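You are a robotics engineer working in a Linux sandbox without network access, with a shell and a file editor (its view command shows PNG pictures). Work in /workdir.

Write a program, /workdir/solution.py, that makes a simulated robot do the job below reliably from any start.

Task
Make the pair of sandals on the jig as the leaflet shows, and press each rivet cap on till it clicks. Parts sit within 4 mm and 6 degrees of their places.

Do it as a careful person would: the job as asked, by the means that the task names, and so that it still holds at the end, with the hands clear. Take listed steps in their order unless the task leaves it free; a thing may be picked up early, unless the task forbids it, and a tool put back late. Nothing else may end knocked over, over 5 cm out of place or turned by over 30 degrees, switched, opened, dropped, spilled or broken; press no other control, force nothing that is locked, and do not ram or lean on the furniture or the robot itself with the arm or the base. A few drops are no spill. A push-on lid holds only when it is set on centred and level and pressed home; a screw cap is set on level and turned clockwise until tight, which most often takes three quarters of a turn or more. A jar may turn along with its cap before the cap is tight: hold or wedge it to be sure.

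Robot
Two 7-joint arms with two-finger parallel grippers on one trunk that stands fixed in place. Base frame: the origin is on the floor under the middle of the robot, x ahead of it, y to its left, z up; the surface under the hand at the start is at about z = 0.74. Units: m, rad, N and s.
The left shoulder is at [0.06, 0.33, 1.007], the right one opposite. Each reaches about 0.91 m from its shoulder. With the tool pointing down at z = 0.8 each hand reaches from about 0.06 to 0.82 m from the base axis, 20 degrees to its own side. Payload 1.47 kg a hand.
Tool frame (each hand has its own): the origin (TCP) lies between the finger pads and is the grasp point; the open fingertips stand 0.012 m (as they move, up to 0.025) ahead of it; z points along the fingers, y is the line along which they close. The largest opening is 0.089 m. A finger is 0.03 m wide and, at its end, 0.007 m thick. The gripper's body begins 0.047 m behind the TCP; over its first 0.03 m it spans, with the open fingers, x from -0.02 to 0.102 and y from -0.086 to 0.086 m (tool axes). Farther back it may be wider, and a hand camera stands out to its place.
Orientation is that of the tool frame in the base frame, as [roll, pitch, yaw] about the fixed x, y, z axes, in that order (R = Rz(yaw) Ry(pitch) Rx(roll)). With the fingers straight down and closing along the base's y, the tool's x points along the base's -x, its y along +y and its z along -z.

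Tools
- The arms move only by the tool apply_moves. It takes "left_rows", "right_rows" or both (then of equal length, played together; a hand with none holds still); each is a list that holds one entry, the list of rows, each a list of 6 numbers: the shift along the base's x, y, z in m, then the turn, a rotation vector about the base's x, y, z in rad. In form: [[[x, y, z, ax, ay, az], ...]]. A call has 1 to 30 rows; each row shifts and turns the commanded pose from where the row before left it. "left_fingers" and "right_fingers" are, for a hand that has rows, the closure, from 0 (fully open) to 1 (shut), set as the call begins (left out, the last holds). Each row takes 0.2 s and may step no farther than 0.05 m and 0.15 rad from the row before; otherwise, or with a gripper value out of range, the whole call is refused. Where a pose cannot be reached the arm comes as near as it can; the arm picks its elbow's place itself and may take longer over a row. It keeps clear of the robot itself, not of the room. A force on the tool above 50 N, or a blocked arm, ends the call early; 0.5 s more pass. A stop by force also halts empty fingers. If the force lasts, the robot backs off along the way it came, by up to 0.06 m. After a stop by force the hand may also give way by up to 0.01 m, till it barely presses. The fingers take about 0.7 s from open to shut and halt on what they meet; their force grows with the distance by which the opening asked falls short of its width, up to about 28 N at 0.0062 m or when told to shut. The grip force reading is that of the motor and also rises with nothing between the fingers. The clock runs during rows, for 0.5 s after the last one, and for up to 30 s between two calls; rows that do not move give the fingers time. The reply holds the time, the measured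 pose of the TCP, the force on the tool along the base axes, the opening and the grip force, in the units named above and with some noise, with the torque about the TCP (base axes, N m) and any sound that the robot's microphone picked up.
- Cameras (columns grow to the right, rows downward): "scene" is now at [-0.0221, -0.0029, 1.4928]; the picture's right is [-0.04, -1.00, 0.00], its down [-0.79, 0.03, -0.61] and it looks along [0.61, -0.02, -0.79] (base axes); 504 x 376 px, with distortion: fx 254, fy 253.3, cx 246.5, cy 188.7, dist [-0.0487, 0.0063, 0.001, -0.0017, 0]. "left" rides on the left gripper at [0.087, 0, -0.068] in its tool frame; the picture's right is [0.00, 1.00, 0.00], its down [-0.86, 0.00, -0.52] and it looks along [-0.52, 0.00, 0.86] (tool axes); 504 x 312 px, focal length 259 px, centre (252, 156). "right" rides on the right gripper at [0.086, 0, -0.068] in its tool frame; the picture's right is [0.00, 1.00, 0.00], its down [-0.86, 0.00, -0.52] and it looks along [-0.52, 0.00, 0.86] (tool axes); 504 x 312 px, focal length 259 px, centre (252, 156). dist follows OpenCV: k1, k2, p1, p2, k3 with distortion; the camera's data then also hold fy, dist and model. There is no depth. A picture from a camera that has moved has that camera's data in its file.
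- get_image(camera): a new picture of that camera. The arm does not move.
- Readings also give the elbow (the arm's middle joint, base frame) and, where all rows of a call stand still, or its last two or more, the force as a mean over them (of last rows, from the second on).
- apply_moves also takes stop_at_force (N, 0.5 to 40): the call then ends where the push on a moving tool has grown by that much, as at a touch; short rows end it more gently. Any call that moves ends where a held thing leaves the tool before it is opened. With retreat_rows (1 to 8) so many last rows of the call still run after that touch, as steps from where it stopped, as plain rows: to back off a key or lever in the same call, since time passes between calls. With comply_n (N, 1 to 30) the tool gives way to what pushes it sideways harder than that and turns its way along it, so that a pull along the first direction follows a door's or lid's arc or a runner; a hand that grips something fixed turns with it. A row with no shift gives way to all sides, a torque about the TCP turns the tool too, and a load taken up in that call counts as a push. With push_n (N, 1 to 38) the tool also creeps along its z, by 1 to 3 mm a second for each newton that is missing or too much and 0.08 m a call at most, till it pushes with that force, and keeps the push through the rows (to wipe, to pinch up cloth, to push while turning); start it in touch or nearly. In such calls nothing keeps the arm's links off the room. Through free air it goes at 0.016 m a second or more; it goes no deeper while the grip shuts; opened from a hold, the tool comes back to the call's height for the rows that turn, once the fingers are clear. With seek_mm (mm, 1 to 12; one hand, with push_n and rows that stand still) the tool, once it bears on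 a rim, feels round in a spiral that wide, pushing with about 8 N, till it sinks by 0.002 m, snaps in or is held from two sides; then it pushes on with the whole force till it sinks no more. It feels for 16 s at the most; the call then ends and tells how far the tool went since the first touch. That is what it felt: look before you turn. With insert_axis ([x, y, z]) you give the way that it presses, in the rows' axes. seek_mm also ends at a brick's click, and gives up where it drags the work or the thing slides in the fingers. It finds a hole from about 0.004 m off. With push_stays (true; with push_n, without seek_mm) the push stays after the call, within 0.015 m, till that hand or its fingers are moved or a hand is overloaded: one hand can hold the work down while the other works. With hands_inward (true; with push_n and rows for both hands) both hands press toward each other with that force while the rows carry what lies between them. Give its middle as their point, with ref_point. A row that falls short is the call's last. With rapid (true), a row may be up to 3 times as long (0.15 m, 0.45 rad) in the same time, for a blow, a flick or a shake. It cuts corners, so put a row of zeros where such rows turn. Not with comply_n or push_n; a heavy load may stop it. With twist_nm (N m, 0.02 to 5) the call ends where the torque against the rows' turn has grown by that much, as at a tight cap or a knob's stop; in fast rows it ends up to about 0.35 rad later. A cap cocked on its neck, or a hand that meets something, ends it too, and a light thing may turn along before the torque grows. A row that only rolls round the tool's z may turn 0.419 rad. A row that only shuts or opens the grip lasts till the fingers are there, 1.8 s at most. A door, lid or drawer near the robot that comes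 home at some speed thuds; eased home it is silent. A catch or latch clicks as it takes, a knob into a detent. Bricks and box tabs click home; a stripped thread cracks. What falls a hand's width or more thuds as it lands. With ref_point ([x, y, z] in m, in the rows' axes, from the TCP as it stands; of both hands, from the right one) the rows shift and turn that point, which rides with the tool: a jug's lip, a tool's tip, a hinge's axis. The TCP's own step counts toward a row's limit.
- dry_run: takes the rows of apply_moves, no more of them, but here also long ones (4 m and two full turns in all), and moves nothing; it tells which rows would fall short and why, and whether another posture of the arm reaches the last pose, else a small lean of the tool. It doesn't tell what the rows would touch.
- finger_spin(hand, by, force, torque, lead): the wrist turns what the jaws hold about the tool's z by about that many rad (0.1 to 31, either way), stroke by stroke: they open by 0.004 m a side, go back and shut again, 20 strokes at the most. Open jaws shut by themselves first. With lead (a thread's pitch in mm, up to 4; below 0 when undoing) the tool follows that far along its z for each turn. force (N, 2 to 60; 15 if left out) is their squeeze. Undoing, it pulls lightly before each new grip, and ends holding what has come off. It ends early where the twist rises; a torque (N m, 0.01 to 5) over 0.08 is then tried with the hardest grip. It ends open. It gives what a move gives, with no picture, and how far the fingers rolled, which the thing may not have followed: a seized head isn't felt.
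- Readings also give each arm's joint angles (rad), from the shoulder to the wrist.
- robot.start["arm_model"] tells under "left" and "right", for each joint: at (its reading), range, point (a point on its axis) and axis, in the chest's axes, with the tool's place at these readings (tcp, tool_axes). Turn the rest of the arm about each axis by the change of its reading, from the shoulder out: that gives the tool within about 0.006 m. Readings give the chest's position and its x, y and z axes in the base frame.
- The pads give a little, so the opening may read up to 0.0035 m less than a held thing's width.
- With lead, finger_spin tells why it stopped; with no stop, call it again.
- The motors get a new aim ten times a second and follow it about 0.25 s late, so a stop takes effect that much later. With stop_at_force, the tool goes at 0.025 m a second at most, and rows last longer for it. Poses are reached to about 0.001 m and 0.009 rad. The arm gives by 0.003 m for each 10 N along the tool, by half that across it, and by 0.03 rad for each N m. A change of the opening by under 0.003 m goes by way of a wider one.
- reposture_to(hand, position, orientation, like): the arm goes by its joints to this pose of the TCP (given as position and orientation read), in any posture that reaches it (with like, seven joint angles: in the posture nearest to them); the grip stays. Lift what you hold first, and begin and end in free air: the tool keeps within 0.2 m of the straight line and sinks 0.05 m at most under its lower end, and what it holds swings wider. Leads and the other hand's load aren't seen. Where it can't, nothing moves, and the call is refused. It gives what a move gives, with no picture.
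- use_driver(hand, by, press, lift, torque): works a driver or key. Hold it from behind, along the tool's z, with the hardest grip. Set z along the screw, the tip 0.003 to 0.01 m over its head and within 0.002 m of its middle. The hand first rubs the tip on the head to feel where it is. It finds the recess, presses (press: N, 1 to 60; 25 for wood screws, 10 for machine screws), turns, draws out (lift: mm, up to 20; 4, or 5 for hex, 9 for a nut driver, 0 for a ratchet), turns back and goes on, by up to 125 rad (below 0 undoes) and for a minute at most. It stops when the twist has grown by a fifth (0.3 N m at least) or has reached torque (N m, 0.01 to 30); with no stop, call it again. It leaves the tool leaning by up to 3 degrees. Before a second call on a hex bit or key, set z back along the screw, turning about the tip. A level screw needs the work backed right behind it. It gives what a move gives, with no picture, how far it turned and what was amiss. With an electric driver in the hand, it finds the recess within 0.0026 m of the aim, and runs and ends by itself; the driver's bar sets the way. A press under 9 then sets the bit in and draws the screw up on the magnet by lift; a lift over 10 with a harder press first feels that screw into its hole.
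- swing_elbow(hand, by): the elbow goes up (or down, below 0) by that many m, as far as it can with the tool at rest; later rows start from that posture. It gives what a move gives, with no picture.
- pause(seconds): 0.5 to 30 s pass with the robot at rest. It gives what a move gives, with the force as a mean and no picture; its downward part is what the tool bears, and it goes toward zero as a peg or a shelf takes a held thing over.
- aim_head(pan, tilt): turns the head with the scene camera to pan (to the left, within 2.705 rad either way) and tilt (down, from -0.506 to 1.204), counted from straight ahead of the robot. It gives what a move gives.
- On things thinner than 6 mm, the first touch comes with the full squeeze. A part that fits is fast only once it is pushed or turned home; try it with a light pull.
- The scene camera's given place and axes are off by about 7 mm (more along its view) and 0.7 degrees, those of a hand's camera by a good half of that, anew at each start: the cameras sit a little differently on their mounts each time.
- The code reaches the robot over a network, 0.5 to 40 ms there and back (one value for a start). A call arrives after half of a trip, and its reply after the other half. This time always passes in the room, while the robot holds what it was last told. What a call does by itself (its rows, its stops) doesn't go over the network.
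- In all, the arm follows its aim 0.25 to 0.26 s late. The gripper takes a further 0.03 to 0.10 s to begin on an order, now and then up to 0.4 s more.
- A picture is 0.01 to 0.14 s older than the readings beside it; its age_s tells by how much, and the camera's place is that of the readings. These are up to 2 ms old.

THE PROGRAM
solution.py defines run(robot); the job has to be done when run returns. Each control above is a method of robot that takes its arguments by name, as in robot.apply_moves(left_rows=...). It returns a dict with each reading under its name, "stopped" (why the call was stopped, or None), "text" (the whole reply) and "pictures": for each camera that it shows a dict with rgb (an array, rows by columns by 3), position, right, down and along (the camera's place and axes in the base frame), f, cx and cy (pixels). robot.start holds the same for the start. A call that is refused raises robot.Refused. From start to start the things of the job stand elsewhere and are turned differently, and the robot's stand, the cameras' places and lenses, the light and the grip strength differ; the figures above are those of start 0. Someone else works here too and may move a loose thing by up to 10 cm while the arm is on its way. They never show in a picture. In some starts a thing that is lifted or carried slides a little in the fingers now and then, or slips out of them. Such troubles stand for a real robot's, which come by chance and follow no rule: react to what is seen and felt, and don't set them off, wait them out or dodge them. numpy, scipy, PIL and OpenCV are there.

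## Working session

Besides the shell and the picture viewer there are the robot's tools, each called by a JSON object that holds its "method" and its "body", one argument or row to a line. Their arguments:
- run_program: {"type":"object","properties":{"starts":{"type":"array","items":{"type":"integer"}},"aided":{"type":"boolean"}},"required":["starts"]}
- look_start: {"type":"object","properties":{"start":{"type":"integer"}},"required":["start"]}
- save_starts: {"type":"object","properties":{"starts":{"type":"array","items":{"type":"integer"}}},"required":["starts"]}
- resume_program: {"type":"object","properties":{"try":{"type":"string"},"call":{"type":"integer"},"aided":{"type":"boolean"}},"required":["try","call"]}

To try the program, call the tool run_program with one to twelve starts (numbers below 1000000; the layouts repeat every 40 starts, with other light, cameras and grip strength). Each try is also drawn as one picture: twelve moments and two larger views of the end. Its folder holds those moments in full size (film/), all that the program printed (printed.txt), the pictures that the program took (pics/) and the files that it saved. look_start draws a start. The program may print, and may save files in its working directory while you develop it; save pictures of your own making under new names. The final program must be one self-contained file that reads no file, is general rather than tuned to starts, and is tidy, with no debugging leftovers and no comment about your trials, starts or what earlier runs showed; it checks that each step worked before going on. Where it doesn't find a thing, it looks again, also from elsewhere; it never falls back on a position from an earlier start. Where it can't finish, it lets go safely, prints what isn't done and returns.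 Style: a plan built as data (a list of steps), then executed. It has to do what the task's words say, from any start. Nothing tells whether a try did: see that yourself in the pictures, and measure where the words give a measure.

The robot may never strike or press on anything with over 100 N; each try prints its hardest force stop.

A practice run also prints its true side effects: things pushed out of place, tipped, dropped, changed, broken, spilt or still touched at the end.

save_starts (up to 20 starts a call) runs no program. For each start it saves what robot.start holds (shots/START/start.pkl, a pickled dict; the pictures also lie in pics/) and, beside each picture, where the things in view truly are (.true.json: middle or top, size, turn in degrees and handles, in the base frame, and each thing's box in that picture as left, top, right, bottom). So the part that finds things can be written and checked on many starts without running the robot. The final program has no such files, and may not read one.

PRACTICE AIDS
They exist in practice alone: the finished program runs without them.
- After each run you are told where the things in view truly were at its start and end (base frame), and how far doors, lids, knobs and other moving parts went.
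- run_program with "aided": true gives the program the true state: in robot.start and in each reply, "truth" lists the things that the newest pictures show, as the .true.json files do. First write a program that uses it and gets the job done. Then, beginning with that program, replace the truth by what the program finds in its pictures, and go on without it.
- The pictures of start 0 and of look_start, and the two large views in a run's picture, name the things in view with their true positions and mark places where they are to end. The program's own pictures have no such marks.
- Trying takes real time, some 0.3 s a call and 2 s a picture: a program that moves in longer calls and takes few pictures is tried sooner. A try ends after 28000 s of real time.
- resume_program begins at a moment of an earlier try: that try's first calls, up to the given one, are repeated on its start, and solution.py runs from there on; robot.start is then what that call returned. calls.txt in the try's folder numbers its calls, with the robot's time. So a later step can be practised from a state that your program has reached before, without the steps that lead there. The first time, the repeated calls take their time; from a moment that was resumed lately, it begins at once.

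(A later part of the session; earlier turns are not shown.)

```bash
cd /workdir && cat src/job.py
```

```text
from grip import *
from contextlib import suppress
from itertools import dropwhile
from scipy.ndimage import maximum_filter1d
from scipy.spatial import cKDTree

# ---------------------------------------------------------------- the work

# For each sort of part: how far it sinks onto its seat, and how far above the seat it may stop.
ENTRY = {"sole": (POCKET_DEPTH, 0.0018), "footbed": (POST_TOP - SOLE_HEIGHT, 0.003),
         "strap": (POST_TOP - SOLE_HEIGHT - BED_HEIGHT, 0.0032), "cap": (0.005, 0.0028)}
CAP_SEAT, CAP_LEAD = 0.0292, 0.0009  # the height of a seated cap; how far beyond the post a held one is aimed
# Where to try again after a miss, in the tool's x and y; the camera judges x less well.
TRIALS = 0.001 * np.array([[0, 0], [0, 0], [-1.3, 0], [1.3, 0], [0, 1.2], [0, -1.2], [-2.4, 0], [2.4, 0]])
ATTEMPTS = 8


class Move:
    """Which hand takes a thing, how, and where the tool then goes: to the seat or to a free spot."""

    def __init__(self, hand, thing, grasp, goal, to_seat):
        self.hand, self.thing, self.grasp, self.goal, self.to_seat = hand, thing, grasp, goal, to_seat


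class Job:
    def __init__(self, robot):
        self.rig = Rig(robot)
        self.hands = self.rig.hands
        self.loose, self.built = [], {}
        self.sandals = {side: Pose([0, sign * POCKET_Y, -POCKET_DEPTH]) for side, sign in SIDES.items()}
        self.jigs, self.held, self.surveys = {}, None, 0

    # ------------------------------------------------------------ getting to know the bench

    def locate_jig(self):
        height = 0.74 + BOARD_HEIGHT + JIG_HEIGHT
        jig = find_jig(View(self.rig.robot.start["pictures"]["scene"]), height)
        for pan, tilt in ((0.0, 0.9), (0.3, 0.8), (-0.3, 1.0)):
            if jig is None:
                for hand in self.hands.values():
                    hand.go(Pose([0.4, SIDES[hand.side] * 0.36, 1.05], hand.aim.R))
                self.rig.call("aim_head", pan=pan, tilt=tilt)
                jig = find_jig(self.rig.picture("scene"), height)
        if jig is None:
            raise Trouble("the jig is nowhere to be seen")
        self.rig.jig = Pose(np.r_[jig.p[:2], height], about_z(jig.yaw))

    def calibrate(self, side):
        """Learn a hand camera's colours and mounting from views of the jig, and the jig's height by touch."""
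        hand, sign, views = self.hands[side], SIDES[side], []
        hand.other.park()
        for yaw, lean, distance, aside in ((np.pi / 2, 0.4, 0.2, 0.06), (np.pi, 0.0, 0.25, -0.07),
                                           (-np.pi / 2, 0.1, 0.25, 0.07), (0.3, -0.15, 0.2, -0.06)):
            target = self.rig.jig.p + about_z(sign * yaw) @ [0, sign * aside, 0]
            views += hand.look_from([viewpoint(target, distance, sign * yaw, lean - less) for less in (0, 0.2, 0.4)])
        hand.gains = white_balance(views, self.rig.jig)
        _, seen, share = calibrate([view.balance(hand.gains).correct(np.zeros(7)) for view in views], self.rig.jig, 0.02)
        if share < 0.7:
            raise Trouble(f"the {side} camera does not make out the jig")
        above = Pose(seen([-0.09, 0, tip_depth(0) + 0.006]), attitude(sign * np.pi / 2))
        hand.fly(above.raised(0.02))
        hand.move(above, opening=0.0, rest=3)
        touched = hand.move(above.raised(-0.012), pace=0.001, stop_at_force=2.5)["stopped"]
        height = hand.pose.p[2] - tip_depth(0)
        hand.move(hand.overhead(above), opening=FULL_OPENING)
        if not touched or abs(height - seen.p[2]) > 0.004:
            raise Trouble(f"the {side} hand does not feel the jig where it sees it")
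        hand.mount, self.jigs[side], share = calibrate(views, Pose(np.r_[seen.p[:2], height], seen.R), 2e-5)
        self.rig.jig = self.jigs[side]
        log("calibrated", side, np.round(hand.mount * 1e3, 1), np.round(self.rig.jig.p, 4), round(self.rig.jig.yaw, 4), round(share, 2))

    def survey(self, kinds=tuple(SHAPES)):
        """Look over the table for loose parts; each survey looks from somewhere else than the last."""
        found, jig = [], self.rig.jig
        inward, yaw = ((0.0, 0.0), (0.1, 0.4), (0.05, -0.4))[self.surveys % 3]
        self.surveys += 1
        for hand in self.hands.values():
            hand.rise()
        for hand in sorted(self.hands.values(), key=lambda hand: abs(hand.pose.p[1])):
            sign, views = SIDES[hand.side], []
            hand.other.park()
            for x, y, lean in ((0.0, 0.245, 0.35), (-0.11, 0.31, 0.2), (-0.11, 0.15, 0.2)):
                place = jig([x, sign * (y - inward), 0.235])
                views += hand.look_from([Pose(place, attitude(np.pi + sign * yaw, lean + more)) for more in (0, -0.2, 0.2)])
            for kind in sorted(kinds, key=lambda kind: kind == "cap"):
                for lead in views[-1:] if kind.split()[-1] in ("sole", "footbed") else views[::-1]:
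                    group = [view for view in views if view is not lead] + [lead]
                    found += self.loose_in(kind, group, jig([0, sign * 0.22, 0]), 0.32, found)
        found = [Thing("cap", Pose(thing.middle), thing.score) if thing.sort == "cap" else thing for thing in found]
        self.loose = [thing for thing in self.loose if thing.kind not in kinds] + distinct(found)
        log("survey", [(t.kind, round(t.score, 2), np.round(t.middle, 3).tolist(), int(np.degrees(t.pose.tilt))) for t in self.loose])

    def loose_in(self, kind, views, around, reach, found=()):
        """The parts of a kind in the views, without those that are built in, and without posts taken for caps."""
        known = [thing for thing in [*found, *self.built.values()] if thing.kind == kind]
        things = find(kind, views, self.rig.jig, around, reach, known)
        if kind == "cap":
            soles = [thing for thing in [*self.built.values(), *self.loose, *found] if thing.sort == "sole"]
            posts = [views[-1].project(sole.pose(np.c_[POSTS, np.full(4, z)])) for sole in soles for z in (0.018, 0.028)]
            things = [cap for cap in things if all(
                np.linalg.norm(pixels - views[-1].project(cap.pose.p), axis=1).min() * np.linalg.norm(
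                    cap.pose.p - views[-1].eye.p) / views[-1].focal[0] > 0.007 for pixels in posts)]
        return [thing for thing in things if not any(thing.same_as(part) for part in self.built.values())]

    def obstacles(self, but=None):
        """Points on everything that stands on the table."""
        board = np.array([[BOARD_X[0], BOARD_SIDE], [BOARD_X[0], -BOARD_SIDE],
                          [BOARD_X[1], -BOARD_SIDE], [BOARD_X[1], BOARD_SIDE]])
        rim = resample(board, 0.004)[0]
        fixed = self.rig.jig(np.r_[JIG.points, np.c_[rim, np.full(len(rim), -JIG_HEIGHT)]])
        return np.concatenate([fixed] + [thing.cloud for thing in [*self.loose, *self.built.values()] if thing is not but])

    # ------------------------------------------------------------ choosing a move

    def seats(self, kind, side, post, jig):
        """The poses in which a part sits right on a sandal."""
        sandal, sort = jig @ self.sandals[side], kind.split()[-1]
        if sort == "cap":
            return [sandal @ Pose([*POSTS[post], CAP_SEAT], about_z(-np.sign(POSTS[post, 1]) * np.pi / 2))]
        if sort == "strap":
            place = [STRAPS[kind.split()[0]][3], 0, SOLE_HEIGHT + BED_HEIGHT]
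            return [sandal @ Pose(place, about_z(yaw)) for yaw in (0, np.pi)]
        return [sandal.raised(SOLE_HEIGHT if sort == "footbed" else 0)]

    def takings(self, thing, to_seat):
        """The ways to take a thing that are clear of its neighbours, as (cost, hand, grasp), the cheapest first."""
        cloud, ways = self.obstacles(thing), []
        for grasp in grasps(thing):
            room = hand_room(grasp.tool, grasp.opening, grasp.width, cloud)
            for hand in self.hands.values() if room > -0.0005 and (grasp.use == "fit" or not to_seat) else ():
                step = hand.aim.step_to(grasp.tool)
                near = np.linalg.norm(step[:3]) < 0.2
                cost = grasp.cost + 2 * ramp(room, 0.004, 0) + (0.5 * np.linalg.norm(step[3:]) if near else 1.6)
                if np.linalg.norm((grasp.tool.p - hand.chain.points[0])[:2]) < 0.8:
                    ways.append((cost, hand, grasp))
        return sorted(ways, key=lambda way: way[0])

    def cheapest(self, thing, to_seat, goals, most_effort=np.inf):
        """The easiest move of a thing; goals(hand, grasp) gives the cost and the tool pose at its far end."""
        best, least = None, np.inf
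        for cost, hand, grasp in self.takings(thing, to_seat):
            if cost < least:
                effort = hand.effort(grasp.tool)
                cost += effort if effort < most_effort else np.inf
            if cost < least:
                more, goal = goals(hand, grasp)
                more += 0.1 * np.linalg.norm(turn_of(goal.R @ grasp.tool.R.T)) if goal else 0
                if cost + more < least:
                    best, least = Move(hand, thing, grasp, goal, to_seat), cost + more
        return best

    def choose(self, thing, seats):
        """Straight to a seat if a hand can do that, else to a free spot from which one can."""
        known = {}

        def at_seat(hand, grasp):
            tools = [seat @ grasp.hold.inv() for seat in seats]
            key = (hand.side, *np.round(tools[0].p, 2), *np.round(tools[0].R[:, 0], 2))
            if key not in known:
                known[key] = [hand.effort(tool, tool.raised(0.04)) for tool in tools]
            return min(zip(known[key], tools), key=lambda way: way[0])

        def at_spot(hand, grasp):
            key = (hand.side, *np.round(grasp.hold.p, 3), *np.round(grasp.hold.R[2], 1))
            if key not in known:
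                known[key] = self.free_spot(hand, thing, grasp, seats[0].p if seats else thing.middle)
            return known[key]

        for most_effort in (4.0, np.inf):
            direct = self.cheapest(thing, True, at_seat, most_effort) if seats and is_upright(thing) else None
            move = direct or self.cheapest(thing, False, at_spot, most_effort)
            if move:
                return move

    def free_spot(self, hand, thing, grasp, seat):
        """The cost and the tool pose of setting a held thing down on the board, handy for going on to its seat."""
        jig, cloud = self.rig.jig, self.obstacles(thing)
        skin, ways = grasp.hold(np.r_[thing.shape.corners, thing.shape.corners * [1, 0.3, 1]]), []
        shoulders = sorted((each.chain.points[0, :2] for each in self.hands.values()), key=lambda p: np.linalg.norm(p - seat[:2]))
        shoulders = shoulders if np.linalg.norm(shoulders[1] - seat[:2]) < 0.7 else shoulders[:1]
        standing, lying = cKDTree(cloud[:, :2]), at_rest(grasp.tool @ grasp.hold)
        for yaw in np.radians(np.arange(0, 360, 30)):
            R = attitude(yaw, TIPPING_LEAN) if grasp.use == "tip" else about_z(yaw) @ lying.R @ grasp.hold.R.T
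            body = skin @ R.T
            for x, y in product((-0.16, -0.11, -0.04, 0.0, 0.04), np.arange(-0.32, 0.33, 0.04)):
                place = jig([x, y, -JIG_HEIGHT])
                tool = Pose(place - np.r_[body[:, :2].mean(0), body[:, 2].min()], R)
                apart = standing.query(tool(skin)[::3, :2])[0].min()
                handy = any(0.29 < np.linalg.norm(place[:2] - shoulder) < 0.62 for shoulder in shoulders)
                if floor_under(jig, place) < jig.p[2] and apart > 0.018 and handy:
                    cost = 2 * np.linalg.norm(place - thing.middle) + 2 * ramp(apart, 0.05, 0.018)
                    ways.append((cost + abs(wrap(yaw)) * (grasp.use != "tip"), tool))
        best = (np.inf, None)
        clear = (way for way in sorted(ways, key=lambda way: way[0]) if hand_room(way[1], grasp.opening, grasp.width, cloud) > 0.004)
        for count, (cost, tool) in enumerate(clear):
            if cost > best[0] or count > (60 if best[1] else 200):
                break
            best = min(best, (cost + hand.effort(tool), tool), key=lambda way: way[0])
        return best

    # ------------------------------------------------------------ handling

    def hover(self, move):
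        """Over the grasp, with the fingertips above the thing."""
        tips = move.grasp.tool([[x, 0, tip_depth(move.grasp.opening)] for x in (-FINGER_HALF, FINGER_HALF)])
        return move.grasp.tool.raised(move.thing.cloud[:, 2].max() + 0.02 - tips[:, 2].min())

    def overlook(self, thing, move):
        """A view of a thing from as nearly straight above as a hand can give, if possible by the one that takes it."""
        cloud, ways = self.obstacles(), []
        nearest = {"cap": 0.15, "strap": 0.17}.get(thing.sort, 0.24)
        for hand, yaw, lean, more in product(self.hands.values(), np.radians(np.arange(0, 360, 30)),
                                             (0.45, 0.25, 0.05), (0, 0.04, 0.08)):
            pose = viewpoint(thing.middle, nearest + more, yaw, lean).shifted(about_z(yaw) @ [0.13 * (0.45 - lean), 0, 0])
            cost = 2 * (0.45 - lean) + 15 * more + 3 * np.linalg.norm((thing.middle - hand.chain.points[0])[:2])
            if move:
                cost += 4 * (hand is not move.hand) + 0.3 * np.linalg.norm(turn_of(pose.R @ move.grasp.tool.R.T))
            ways.append((cost, hand, pose))
        least, best = np.inf, None
        for cost, hand, pose in sorted(ways, key=lambda way: way[0]):
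            if cost < least and hand_room(pose, FULL_OPENING, FULL_OPENING, cloud) > 0.012 and (
                    pose.p[2] > self.rig.jig.p[2] + 0.02):
                cost += hand.effort(pose)
                least, best = (cost, (hand, pose)) if cost < least else (least, best)
        if best is None:
            raise Trouble(f"no hand can look at the {thing.kind}")
        hand, pose = best
        hand.other.park(pose)
        hand.fly(pose, opening=FULL_OPENING)
        return hand.look()

    def approach(self, thing, seats):
        """Look at a thing from above and from over its grasp till both views agree; it may be moved meanwhile."""
        top, confirmed = None, False
        for _ in range(10):
            move = self.choose(thing, seats)
            if top is None:
                top = self.overlook(thing, move)
                thing, confirmed = self.find_again(thing, [top])
                continue
            if move is None:
                raise Trouble(f"no hand can take the {thing.kind} where it lies")
            step = move.hand.aim.step_to(self.hover(move))
            if confirmed and np.linalg.norm(step[:3]) < 0.02 and np.linalg.norm(step[3:]) < 0.45:
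                return move
            move.hand.other.park(move.grasp.tool, move.goal)
            move.hand.reach(self.hover(move), opening=max(move.grasp.opening, 0.04))
            thing, confirmed = self.find_again(thing, [top, move.hand.look()])
            top = top if confirmed else None
        raise Trouble(f"the {thing.kind} is not seen clearly")
< truncated lines 251-299 >
...and.joints, end, 24))[3][:, :, 1]
        sweep = np.diff(np.unwrap(np.arctan2(across[:, 1], across[:, 0]))).sum()
        rest = turn_of(about_z(-sweep) @ goal.R @ start.R.T)
        strides, turns = np.linalg.norm(goal.p - start.p) / 0.025, abs(sweep) / 0.12
        tips = box_corners((-FINGER_HALF, FINGER_HALF), (-0.035, 0.035), (tip_depth(hand.opening),))
        skin = np.r_[self.held.pose(SHAPES[self.held.kind].corners), tips]
        outline = np.r_[skin, hand.chain.HAND_BALLS[:, :3]]
        sizes = np.r_[np.zeros(len(skin)), hand.chain.HAND_BALLS[:, 3]]
        for delay in (0.2, 0.0, 0.5, 0.8):  # the turn begins once the thing is away from the table's edge and the rack
            shares = np.r_[np.linspace(0, delay, int(np.ceil(delay * strides)), endpoint=False),
                           np.linspace(delay, 1, int(max((1 - delay) * strides, turns)) + 2)]
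            path = [Pose(start.p + share * (goal.p - start.p), about_z(sweep * turned) @ turn(rest * turned) @ start.R)
                    for share, turned in zip(shares, ramp(shares, delay, 1))]
            if min(self.rig.room_left(pose.raised(0.05)(outline), sizes) for pose in path[1:]) > 0.005:
                break
        cloud, heights = self.obstacles(), []
        for pose in path:
            near = cKDTree(pose(skin)[:, :2]).query(cloud[:, :2], distance_upper_bound=0.04)[0] < 1
            level = max(cloud[near, 2].max(initial=0) + 0.014, self.rig.jig.p[2] + 0.022)
            heights.append(level - (skin @ pose.R.T)[:, 2].min())
        heights = maximum_filter1d(heights, 3)
        path = [Pose(np.r_[pose.p[:2], height], pose.R) for pose, height in zip(path, heights)]
        hand.move(*path, rest=1)
        self.held.check()
        if np.linalg.norm(hand.pose.step_to(path[-1])) > 0.02 or hand.chain.strain(hand.joints[None])[0] > cost.min() + 1.5:
            hand.fly(path[-1])

    def set_down(self, goal, depth=0.012):
        """Lower the held thing till it touches, and let go."""
        hand = self.held.hand
        hand.go(goal.raised(0.008))
        hand.move(goal.raised(-depth), pace=0.0015, stop_at_force=2.5)
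        self.held.check()
        self.loose.append(Thing(self.held.kind, at_rest(hand.pose @ self.held.pose)))
        self.let_go()

    def let_go(self):
        hand, self.held = self.held.hand, None
        hand.send([STILL] * 3, opening=min(hand.opening + 0.012, FULL_OPENING))
        hand.move(hand.aim.shifted(0.015 * (UP - hand.aim.R[:, 2])), pace=0.015)

    def put_aside(self, move):
        """Set the held thing down on a free spot; one that did not stand right is tipped over on the way."""
        held = self.held
        if move.grasp.use == "tip":
            held.hand.fly(move.goal.raised(0.05))
        else:
            self.carry(move.goal)
        held.look()
        lowest = (move.goal @ held.pose)(SHAPES[held.kind].corners)[:, 2].min()
        self.set_down(move.goal.raised(self.rig.jig.p[2] - JIG_HEIGHT - lowest))

    def line_up(self, side, post):
        """Bring the held part just over its seat, looking at both on the way down. Gives the seat."""
        held, hand = self.held, self.held.hand
        for _ in range(4):
            seats = self.seats(held.kind, side, post, self.jig_in(held.look(), hand))
            seat = min(seats, key=lambda seat: np.linalg.norm(hand.aim.step_to(seat @ held.pose.inv())))
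            ready = (seat @ held.pose.inv()).raised(ENTRY[held.sort][0] + 0.004)
            step = hand.aim.step_to(ready)
            hand.go(Pose(np.r_[ready.p[:2], max(ready.p[2], hand.aim.p[2])], ready.R), ready, pace=0.02)
            if np.linalg.norm(step * [1, 1, 0.3, 0.1, 0.1, 0.1]) < 0.003:
                break
        return seat

    def insert(self, side, post):
        """Lower the held part onto its seat. Where it stops too high, feel for the post or lift it and try close by."""
        held, hand = self.held, self.held.hand
        depth, allowance = ENTRY[held.sort]
        self.rig.sounds.clear()
        for trial in TRIALS - [CAP_LEAD * (held.sort == "cap"), 0]:
            seat = self.line_up(side, post)
            goal = Pose(seat.p - hand.pose.R @ (held.pose.p - np.r_[trial, 0]), hand.aim.R)
            hand.go(goal.raised(depth + 0.002))
            hand.move(goal.raised(-0.003), pace=0.0015, stop_at_force=3 if held.sort == "cap" else 4)
            held.check()
            log("   inserted", trial * 1e3, np.round(seat.step_to(hand.pose @ held.pose) * 1e3, 1))
            if held.sort == "cap" and hand.pose.p[2] - goal.p[2] > allowance:
                hand.feel_for_hole(push=9, width=4)
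                held.check()
                log("   sought", np.round(seat.step_to(hand.pose @ held.pose) * 1e3, 1), self.rig.sounds)
            if hand.pose.p[2] - goal.p[2] < allowance or self.rig.clicked():
                return seat
            hand.move(hand.aim.raised(goal.p[2] + depth + 0.005 - hand.aim.p[2]), pace=0.01)
        raise Trouble(f"the {held.kind} does not go onto its seat")

    def press_home(self, seat):
        """Press the held cap till it clicks: first in the fingers, and where they slide on it, with their tips."""
        hand, hold = self.held.hand, self.held.pose
        if not self.rig.clicked():
            hand.move(hand.aim.raised(-0.012), pace=0.001, stop_at_force=12)
        log("   pressed", np.round(seat.step_to(hand.pose @ hold) * 1e3, 1), self.rig.sounds)
        self.let_go()
        on_top = Pose(seat.p - hand.aim.R @ np.r_[hold.p[:2], tip_depth(0) + CAP_HEIGHT - CAP_WALL / 2], hand.aim.R)
        for force in (15, 25):
            if not self.rig.clicked():
                hand.move(on_top.raised(0.012), opening=0.0, rest=3)
                hand.move(on_top.raised(-0.02), pace=0.0015, stop_at_force=force)
                log("   tips", np.round(on_top.step_to(hand.pose) * 1e3, 1), self.rig.sounds)
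                hand.move(on_top.raised(0.02), pace=0.01)
        if not self.rig.clicked():
            self.loose.append(Thing("cap", seat))
            raise Trouble("the cap did not click")
        return Thing("cap", seat)

    def jig_in(self, view, hand):
        """The jig as this view shows it, which takes out most of what the arm's readings are off by."""
        jig = self.jigs[hand.side]
        for part in self.built.values():
            view.hide_shape(part.shape, part.pose)
        seen, share = fit_pose([view], JIG, jig, np.r_[4e-4, 4e-4, 5e-5, 1e-4, 1e-4, 0.002], (3, 2))
        log("   jig", np.round(jig.step_to(seen) * 1e3, 1), round(share, 2))
        return seen if share > 0.6 else jig

    def release(self, seat, side):
        """Let go of the held part and look whether it sits right; if not, it counts as loose again."""
        hand, kind = self.held.hand, self.held.kind
        self.let_go()
        self.loose.append(Thing(kind, seat))
        hand.go(hand.aim.raised(0.02), opening=FULL_OPENING)
        view = hand.look()
        thing = fitted(kind, [view], seat, (4, 3, 2, 2))
        off = (thing.pose(thing.shape.corners) - seat(thing.shape.corners))[:, 2].max()
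        log("   check", kind, round(thing.score, 2), np.round(seat.step_to(thing.pose) * 1e3, 1), "high %.1f" % (off * 1e3), round(agreement(thing, view), 2))
        if agreement(thing, view) < 0.5 or np.linalg.norm(thing.pose.p - seat.p) > 0.004 or (
                off > (0.003 if thing.sort == "sole" else 0.005)):
            raise Trouble(f"the {kind} does not sit right")
        if thing.sort == "sole":
            found = self.jig_in(view, hand).inv() @ thing.pose
            self.sandals[side] = Pose(np.r_[found.p[:2], -POCKET_DEPTH], about_z(found.yaw))
            log("   sandal", np.round(found.p * 1e3, 1), round(found.yaw, 4))
        self.loose.pop()
        return thing

    # ------------------------------------------------------------ the steps

    def next_up(self, kind, side):
        """The loose thing to take next: one of this kind, or where all are hemmed in, what stands in the way."""
        jig = self.rig.jig

        def rank(thing):
            failures = sum(np.linalg.norm((pose.p - thing.middle)[:2]) < 0.05 for _, pose in self.rig.shunned)
            return floor_under(jig, thing.middle) < jig.p[2], failures, -SIDES[side] * thing.middle[1]

        things = sorted((thing for thing in self.loose if thing.kind == kind), key=rank)
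        if not things:
            raise Trouble(f"no {kind} is to be seen")
        hemmed = cKDTree(things[0].cloud)
        neighbours = sorted((hemmed.query(other.cloud)[0].min(), index) for index, other in enumerate(self.loose))
        things += [self.loose[index] for gap, index in neighbours if gap < 0.04]
        return next((thing for thing in things if self.takings(thing, False)), things[0])

    def fit(self, kind, side, post=None):
        """One step of the leaflet: a part goes onto a sandal, if need be by way of a free spot."""
        on_hand = sum(thing.kind == kind for thing in [*self.loose, *self.built.values()])
        if on_hand < sum(step[2:3] == (kind,) for step in plan()):
            self.survey((kind,))
        for _ in range(5):
            thing = self.next_up(kind, side)
            move = self.approach(thing, self.seats(kind, side, post, self.rig.jig) if thing.kind == kind else [])
            log("move", move.hand.side, thing.kind, "seat" if move.to_seat else "aside", np.round(move.goal.p, 3))
            self.take(move)
            if move.to_seat:
                self.carry(move.goal)
                seat = self.insert(side, post)
                self.built[kind, side, post] = self.press_home(seat) if kind == "cap" else self.release(seat, side)
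                return
            self.put_aside(move)
        raise Trouble(f"the {kind} cannot be taken so that it fits")

    def empty_hand(self, hand):
        """A cap that slips can get caught in the fingers' links. Open them close over the middle of the board."""
        cloud, jig = self.obstacles(), self.rig.jig
        spots = [Pose(jig([x, SIDES[hand.side] * y, tip_depth(0) - JIG_HEIGHT + 0.015]), attitude(yaw))
                 for x, y, yaw in product((-0.03, 0.03, -0.09), (0.25, 0.2, 0.3), (np.pi, np.pi / 2, -np.pi / 2))]
        spot = min(spots, key=lambda spot: hand.effort(spot) + np.linalg.norm(hand.aim.step_to(spot)[3:]) + 10 * ramp(
            hand_room(spot, FULL_OPENING, 0, cloud), 0.03, 0) + 10 * np.linalg.norm(spot.p - spots[0].p))
        hand.other.park(spot)
        hand.fly(spot)
        for opening in np.linspace(0, FULL_OPENING, 5)[1:]:
            hand.send([STILL] * 2, opening=opening)

    def recover(self):
        """Put back what is still held, note where a dropped thing fell, and get both hands up."""
        held = self.held
        if self.rig.heading and (not held or held.is_there()):
            self.rig.shunned.append(self.rig.heading)
        if held and held.is_there():
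            with suppress(Trouble):
                self.carry(held.move.grasp.tool)
                self.set_down(held.move.grasp.tool)
        if self.held and held.is_there():
            with suppress(Trouble):
                self.set_down(held.hand.aim, depth=0.2)
        lost, self.held = self.held, None
        if lost and lost.kind == "cap":
            self.empty_hand(lost.hand)
        elif lost:
            back = (lost.move.grasp.tool.p - lost.hand.pose.p) * [1, 1, 0]
            back *= min(1, 0.09 / max(np.linalg.norm(back), 0.01))  # a slip is noticed a moment late
            fallen = Thing(lost.kind, at_rest(lost.hand.pose @ lost.pose).shifted(back))
            self.loose.append(Thing(lost.kind, fallen.pose.raised(
                floor_under(self.rig.jig, fallen.middle) - fallen.cloud[:, 2].min())))
        for hand in self.hands.values() if self.rig.jig else ():
            hand.rise()

    def withdraw(self):
        if self.rig.jig:
            for hand in sorted(self.hands.values(), key=lambda hand: SIDES[hand.side] * hand.pose.p[1]):
                hand.park()


def at_rest(pose):
    """The pose with the axis that is nearest to upright set upright."""
    axis = max(np.r_[pose.R.T, -pose.R.T], key=lambda axis: axis[2])
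    return Pose(pose.p, turn(unit(np.cross(axis, UP)) * np.arccos(min(axis[2], 1))) @ pose.R)


class Held:
    """A part in a hand, with its pose in the tool's axes."""

    def __init__(self, move, pose):
        self.move, self.hand, self.kind, self.sort, self.pose = move, move.hand, move.thing.kind, move.thing.sort, pose

    def is_there(self):
        return self.hand.opening > 0.6 * self.move.grasp.width

    def check(self):
        if not self.is_there():
            raise Trouble(f"the {self.kind} slipped out of the fingers")

    def look(self):
        """Measure how the part sits in the fingers. Gives the view, with the part marked as hiding what is behind."""
        self.check()
        view, shape = self.hand.look(), SHAPES[self.kind]
        spread = np.array([7e-4, 3e-4, 0.0015, 0.003, 0.02, 0.003] if self.kind == "cap" else
                          [0.003, 5e-4, 0.002, 0.02, 0.05, 0.02])
        pose, share = fit_pose([view], shape, self.pose, spread, (6, 4, 3, 2, 2), [view.tool])
        log("   held", self.kind, round(share, 2), np.round(self.pose.step_to(pose) * 1e3, 1), np.round(pose.p * 1e3, 1))
        if share > (0.8 if self.kind == "cap" else 0.5):
            self.pose = pose
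        view.hide_shape(shape, view.tool @ self.pose)
        return view


def plan():
    """The steps in their order, each as its name, its action and that action's arguments."""
    steps = [("find the jig", Job.locate_jig)]
    steps += [(f"set up the {side} camera", Job.calibrate, side) for side in ("right", "left")]
    steps += [("look over the parts", Job.survey)]
    for part in ("{} sole", "{} footbed", "red strap", "brown strap"):
        steps += [(f"{part.format(side)} on the {side} sandal", Job.fit, part.format(side), side) for side in SIDES]
    steps += [(f"cap {post + 1} of the {side} sandal", Job.fit, "cap", side, post)
              for side in SIDES for post in range(len(POSTS))]
    return steps + [("take the hands away", Job.withdraw)]


def carry_out(job, name, action, *arguments):
    """Try a step till it has worked, putting things in order after each setback. Tells whether it has."""
    job.rig.shunned, job.rig.berth = [], 0.0
    log("==", name, _mark(job, name))
    for _ in range(ATTEMPTS):
        try:
            action(job, *arguments)
            return True
        except Trouble as trouble:
            print(f"{name}: {trouble}")
            log("TROUBLE", trouble)
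        with suppress(Trouble):
            job.recover()
    return False


def run(robot):
    job = Job(robot)
    left_over = list(dropwhile(lambda step: carry_out(job, *step), plan()))
    if left_over:
        with suppress(Trouble):
            job.withdraw()
    print("Not done: " + "; ".join(step[0] for step in left_over) if left_over else "Both sandals are made.")
```

```bash
cd /workdir && sed -n 248,302p src/job.py; cat src/grip.py
```

```text
            thing, confirmed = self.find_again(thing, [top, move.hand.look()])
            top = top if confirmed else None
        raise Trouble(f"the {thing.kind} is not seen clearly")

    def find_again(self, thing, views):
        """The thing in the last view, and whether the view before bears that out."""
        def nearest(some, reach):
            seen = self.loose_in(thing.kind, some, thing.middle, reach)
            if thing.sort != "cap":
                seen = distinct(seen + [best_fit(thing.kind, some, [thing.pose])])
            others = [other for other in self.loose if other is not thing]
            seen = [each for each in seen if each.score > 0.4 and (
                each.same_as(thing) or not any(each.same_as(other) and each.kind == other.kind for other in others))]
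            return min(seen, key=lambda each: np.linalg.norm(each.middle - thing.middle), default=None)

        both = nearest(views, 0.04) if len(views) > 1 else None
        confirmed = both is not None and all(agreement(both, view) > 0.5 for view in views)
        seen = both if confirmed else nearest(views[-1:], 0.15)
        self.loose.remove(thing)
        if seen is None:
            raise Trouble(f"the {thing.kind} is no longer where it was")
        if seen.sort == "cap":
            seen = resting(with_open_end_found(seen, views if confirmed else views[-1:]), self.rig.jig)
        self.loose.append(seen)
        log("   seen", seen.kind, round(seen.score, 2), np.round(seen.middle, 4), "tilt", int(np.degrees(seen.pose.tilt)), "confirmed" if confirmed else "", both and [round(agreement(both, v), 2) for v in views])
        return seen, confirmed

    def take(self, move):
        hand, grasp = move.hand, move.grasp
        hand.go(self.hover(move), opening=grasp.opening)
        hand.go(self.hover(move).raised(-0.01))
        blocked = hand.move(grasp.tool, pace=0.005, stop_at_force=6, rest=1)["stopped"]
        if blocked and hand.pose.p[2] > grasp.tool.p[2] + 0.002:
            raise Trouble(f"the fingers met something on their way down to the {move.thing.kind}")
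        hand.send([STILL] * 4, opening=0.0)
        if abs(hand.opening - grasp.width + 0.001) > 0.004:
            hand.send([STILL] * 3, opening=grasp.opening)
            raise Trouble(f"the fingers did not close on the {move.thing.kind} as they should")
        self.loose.remove(move.thing)
        place = (hand.pose.inv() @ grasp.tool @ grasp.hold).p
        self.held = Held(move, Pose([place[0], grasp.hold.p[1], place[2]], grasp.hold.R))
        hand.go(grasp.tool.raised(0.02), pace=0.01)
        self.held.look()

    def carry(self, goal):
        """Bring the held thing over a pose, in a straight line and no higher than it has to go."""
        hand, start = self.held.hand, self.held.hand.aim
        q, cost = hand.clear_postures(goal.raised(0.04))
        if not len(q):
            raise Trouble(f"the {hand.side} hand cannot bring the {self.held.kind} there")
        end = q[(cost + 0.08 * np.abs(q - hand.joints).sum(1)).argmin()]
        across = hand.chain.forward(np.linspace(hand.joints, end, 24))[3][:, :, 1]
        sweep = np.diff(np.unwrap(np.arctan2(across[:, 1], across[:, 0]))).sum()
        rest = turn_of(about_z(-sweep) @ goal.R @ start.R.T)
        strides, turns = np.linalg.norm(goal.p - start.p) / 0.025, abs(sweep) / 0.12
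from arm import *

# ---------------------------------------------------------------- ways to hold a part

HEEL_X, HEEL_WIDTH = -0.064, 0.0508
TAB_ROOTS, TAB_WIDTH = ((-0.031, -0.029), (0.043, 0.0395), (0.043, -0.0395)), 0.0208
TIPPING_LEAN = 1.22


class Grasp:
    """A tool pose on a part, the part's width between the fingers, and what speaks against it.

    use tells what the grasp is good for: to "fit" the part, to "tip" it over, or only to "shift" it.
    """

    def __init__(self, part, tip, axes, width, cost=0.0, use="fit", play=None):
        self.tool = part @ Pose(np.array(tip) - axes[:, 2] * tip_depth(width), axes)
        self.hold = self.tool.inv() @ part
        self.width, self.cost, self.use = width, cost, use
        self.opening = min(width + (play or (0.012 if width < 0.02 else 0.016)), FULL_OPENING)


def is_upright(thing):
    return thing.pose.tilt < 0.75


def flat_grasps(thing):
    """Across the heel, where the sides are parallel; only to shift it, also across the waist or by a tab."""
    low = POCKET_DEPTH + 0.0015 if thing.sort == "sole" else 0.002  # a sole sinks into its pocket
    sign = SIDES[thing.kind.split()[0]]
    by_heel = [Grasp(thing.pose, [HEEL_X, 0, low + FINGER_HALF * abs(lean)], attitude(yaw, lean), HEEL_WIDTH,
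                     cost + 10 * abs(lean)) for yaw, cost in ((np.pi, 0.0), (0.0, 0.8)) for lean in (0, 0.12, -0.12)]
    by_waist = [Grasp(thing.pose, [0.002, sign * 0.0035, 0.002], attitude(yaw), 0.061, 2.0, "shift") for yaw in (0, np.pi)]
    by_tabs = [Grasp(thing.pose, [x, sign * (y + np.sign(y) * FINGER_HALF), 0.002], attitude(yaw), TAB_WIDTH, 4.0, "shift")
               for x, y in TAB_ROOTS for yaw in (np.pi / 2, -np.pi / 2)]
    return by_heel + by_waist + by_tabs


def strap_grasps(thing):
    """Across the band at its crown. One that lies on its side is taken across its legs, to be tipped up."""
    span, height, width = STRAPS[thing.kind.split()[0]][:3]
    if is_upright(thing):
        return [Grasp(thing.pose, [0, 0, height - 0.012], attitude(yaw, lean), width, 5 * abs(lean))
                for yaw in (np.pi / 2, -np.pi / 2) for lean in (0, 0.2, -0.2, 0.45)]
    part = thing.pose if thing.pose.R[2, 0] > 0 else thing.pose @ Pose(R=about_z(np.pi))
    by_legs = [Grasp(part, [rise - width / 2 + FINGER_HALF * np.sin(lean), 0, 0.004 + FINGER_HALF * np.cos(lean)],
                     attitude(0, np.pi / 2 - lean), 2 * span, 100 * rise + 2 * (0.3 - lean), "tip")
               for rise in (0.003, 0.007, 0.011) for lean in (0.3, 0.18)]
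    by_crown = [Grasp(part, [0, 0, height - 0.003], turn([0, np.pi / 2, 0]) @ attitude(yaw), 0.006, 8.0, "shift", 0.016)
                for yaw in (np.pi / 2, -np.pi / 2)]
    return by_legs + by_crown


def cap_lift(cap):
    """How high the middle of a cap is over what it rests on."""
    return CAP_WALL / 2 if is_upright(cap) else CAP_HEIGHT - CAP_WALL / 2 if cap.pose.tilt > 2.4 else CAP_RADIUS


def cap_grasps(thing):
    """Near the fingers' edge, since a post stands close to its strap; nearer still for tipping or shifting a cap."""
    width, yaws, centre = 2 * CAP_RADIUS, np.radians(np.arange(0, 360, 22.5)), thing.pose.p
    if is_upright(thing):
        part = Pose(centre)
        best = [Grasp(Pose(centre, about_z(yaw)), [inset - FINGER_HALF, 0, 0.0025 - CAP_WALL / 2], DOWN, width, cost)
                for yaw in yaws for inset, cost in ((0.007, 0.0), (0.0045, 0.7))]
    elif thing.pose.tilt > 2.4:
        part = Pose(centre, DOWN)
        best = [Grasp(Pose(centre, about_z(yaw) @ DOWN), [FINGER_HALF - 0.005, 0, cap_lift(thing) - 0.0017],
                      np.eye(3), width, use="tip") for yaw in yaws]
    else:
        dome = unit(thing.pose.R[:, 2] * [1, 1, 0])
        part = Pose(centre, np.c_[UP, np.cross(dome, UP), dome])
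        best = [Grasp(part, [0.002 - CAP_RADIUS, 0, FINGER_HALF - 0.004], attitude(0, np.pi / 2), width, cost, "tip", play)
                for play, cost in ((0.012, 0.0), (0.007, 1.0))]
    for yaw, (inset, lean, cost) in product(yaws, ((0.006, 0, 8.0), (0.003, 0, 9.0), (0.003, 0.25, 8.5), (0.003, 0.5, 8.7))):
        corner = centre + about_z(yaw) @ [inset, 0, 0.0018 - cap_lift(thing)]
        axes = attitude(yaw, lean)
        best.append(Grasp(part, part.inv()(corner + FINGER_HALF * axes[:, 0]), part.R.T @ axes, 0.012, cost, "shift"))
    return best


def grasps(thing):
    return {"cap": cap_grasps, "strap": strap_grasps}.get(thing.sort, flat_grasps)(thing)


def hand_boxes(opening, width):
    """Boxes round the gripper, in tool axes, while it closes from an opening to a width."""
    tip, half = tip_depth(width), opening / 2
    return np.array([[[-FINGER_HALF, -half - 0.007, tip - 0.02], [FINGER_HALF, half + 0.007, tip]],
                     [[-0.016, -half - 0.012, tip - 0.05], [0.016, half + 0.012, tip - 0.017]],
                     [[-0.02, -half - 0.04, -0.05], [0.02, half + 0.04, tip - 0.042]],
                     [[-0.02, -0.086, -0.077], [0.102, 0.086, -0.047]],
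                     [[-0.042, -0.045, -0.3], [0.045, 0.045, -0.077]]])


def hand_room(tool, opening, width, cloud):
    """How far the gripper stays from the nearest of these points."""
    points = tool.inv()(cloud[np.linalg.norm(cloud - tool.p, axis=1) < 0.32])[:, None]
    low, high = hand_boxes(opening, width).transpose(1, 0, 2)
    return np.maximum(low - points, points - high).max(-1).min(initial=1.0)


def bore_contrast(view, pose):
    """How much darker the middle of a cap's end is than the ring round it; None unless that end is seen."""
    if unit(view.eye.p - pose.p) @ -pose.R[:, 2] < 0.4:
        return None
    light = [view.sample(view.rgb, view.project(pose(np.c_[circle([0, 0], radius), np.full(24, -0.004)]))) @ LUMA
             for radius in (0.65 * CAP_BORE, 1.5 * CAP_BORE)]
    return float(np.percentile(np.log((light[1] + 10) / (light[0] + 10)), 35))


def with_open_end_found(cap, views):
    """The cap's pose turned so that its z points away from the end that shows a bore."""
    poses = [cap.pose, cap.pose @ Pose(R=DOWN)]
    contrasts = [[value for value in (bore_contrast(view, pose) for view in views) if value is not None]
                 for pose in poses]
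    log("      bore", np.round(cap.pose.R[:, 2], 2), [np.round(c, 2) for c in contrasts])
    evidence = [np.mean(values) if values else 0.08 for values in contrasts]
    return Thing(cap.kind, poses[int(np.argmax(evidence))], cap.score)


def resting(cap, jig):
    """The cap set exactly on the table, the board or the jig, if it was seen about that high."""
    rise = min(jig.p[2] + cap_lift(cap) - cap.pose.p[2] - np.array([0, JIG_HEIGHT, JIG_HEIGHT + BOARD_HEIGHT]), key=abs)
    return Thing(cap.kind, cap.pose.raised(rise * (abs(rise) < 0.003)), cap.score)
```

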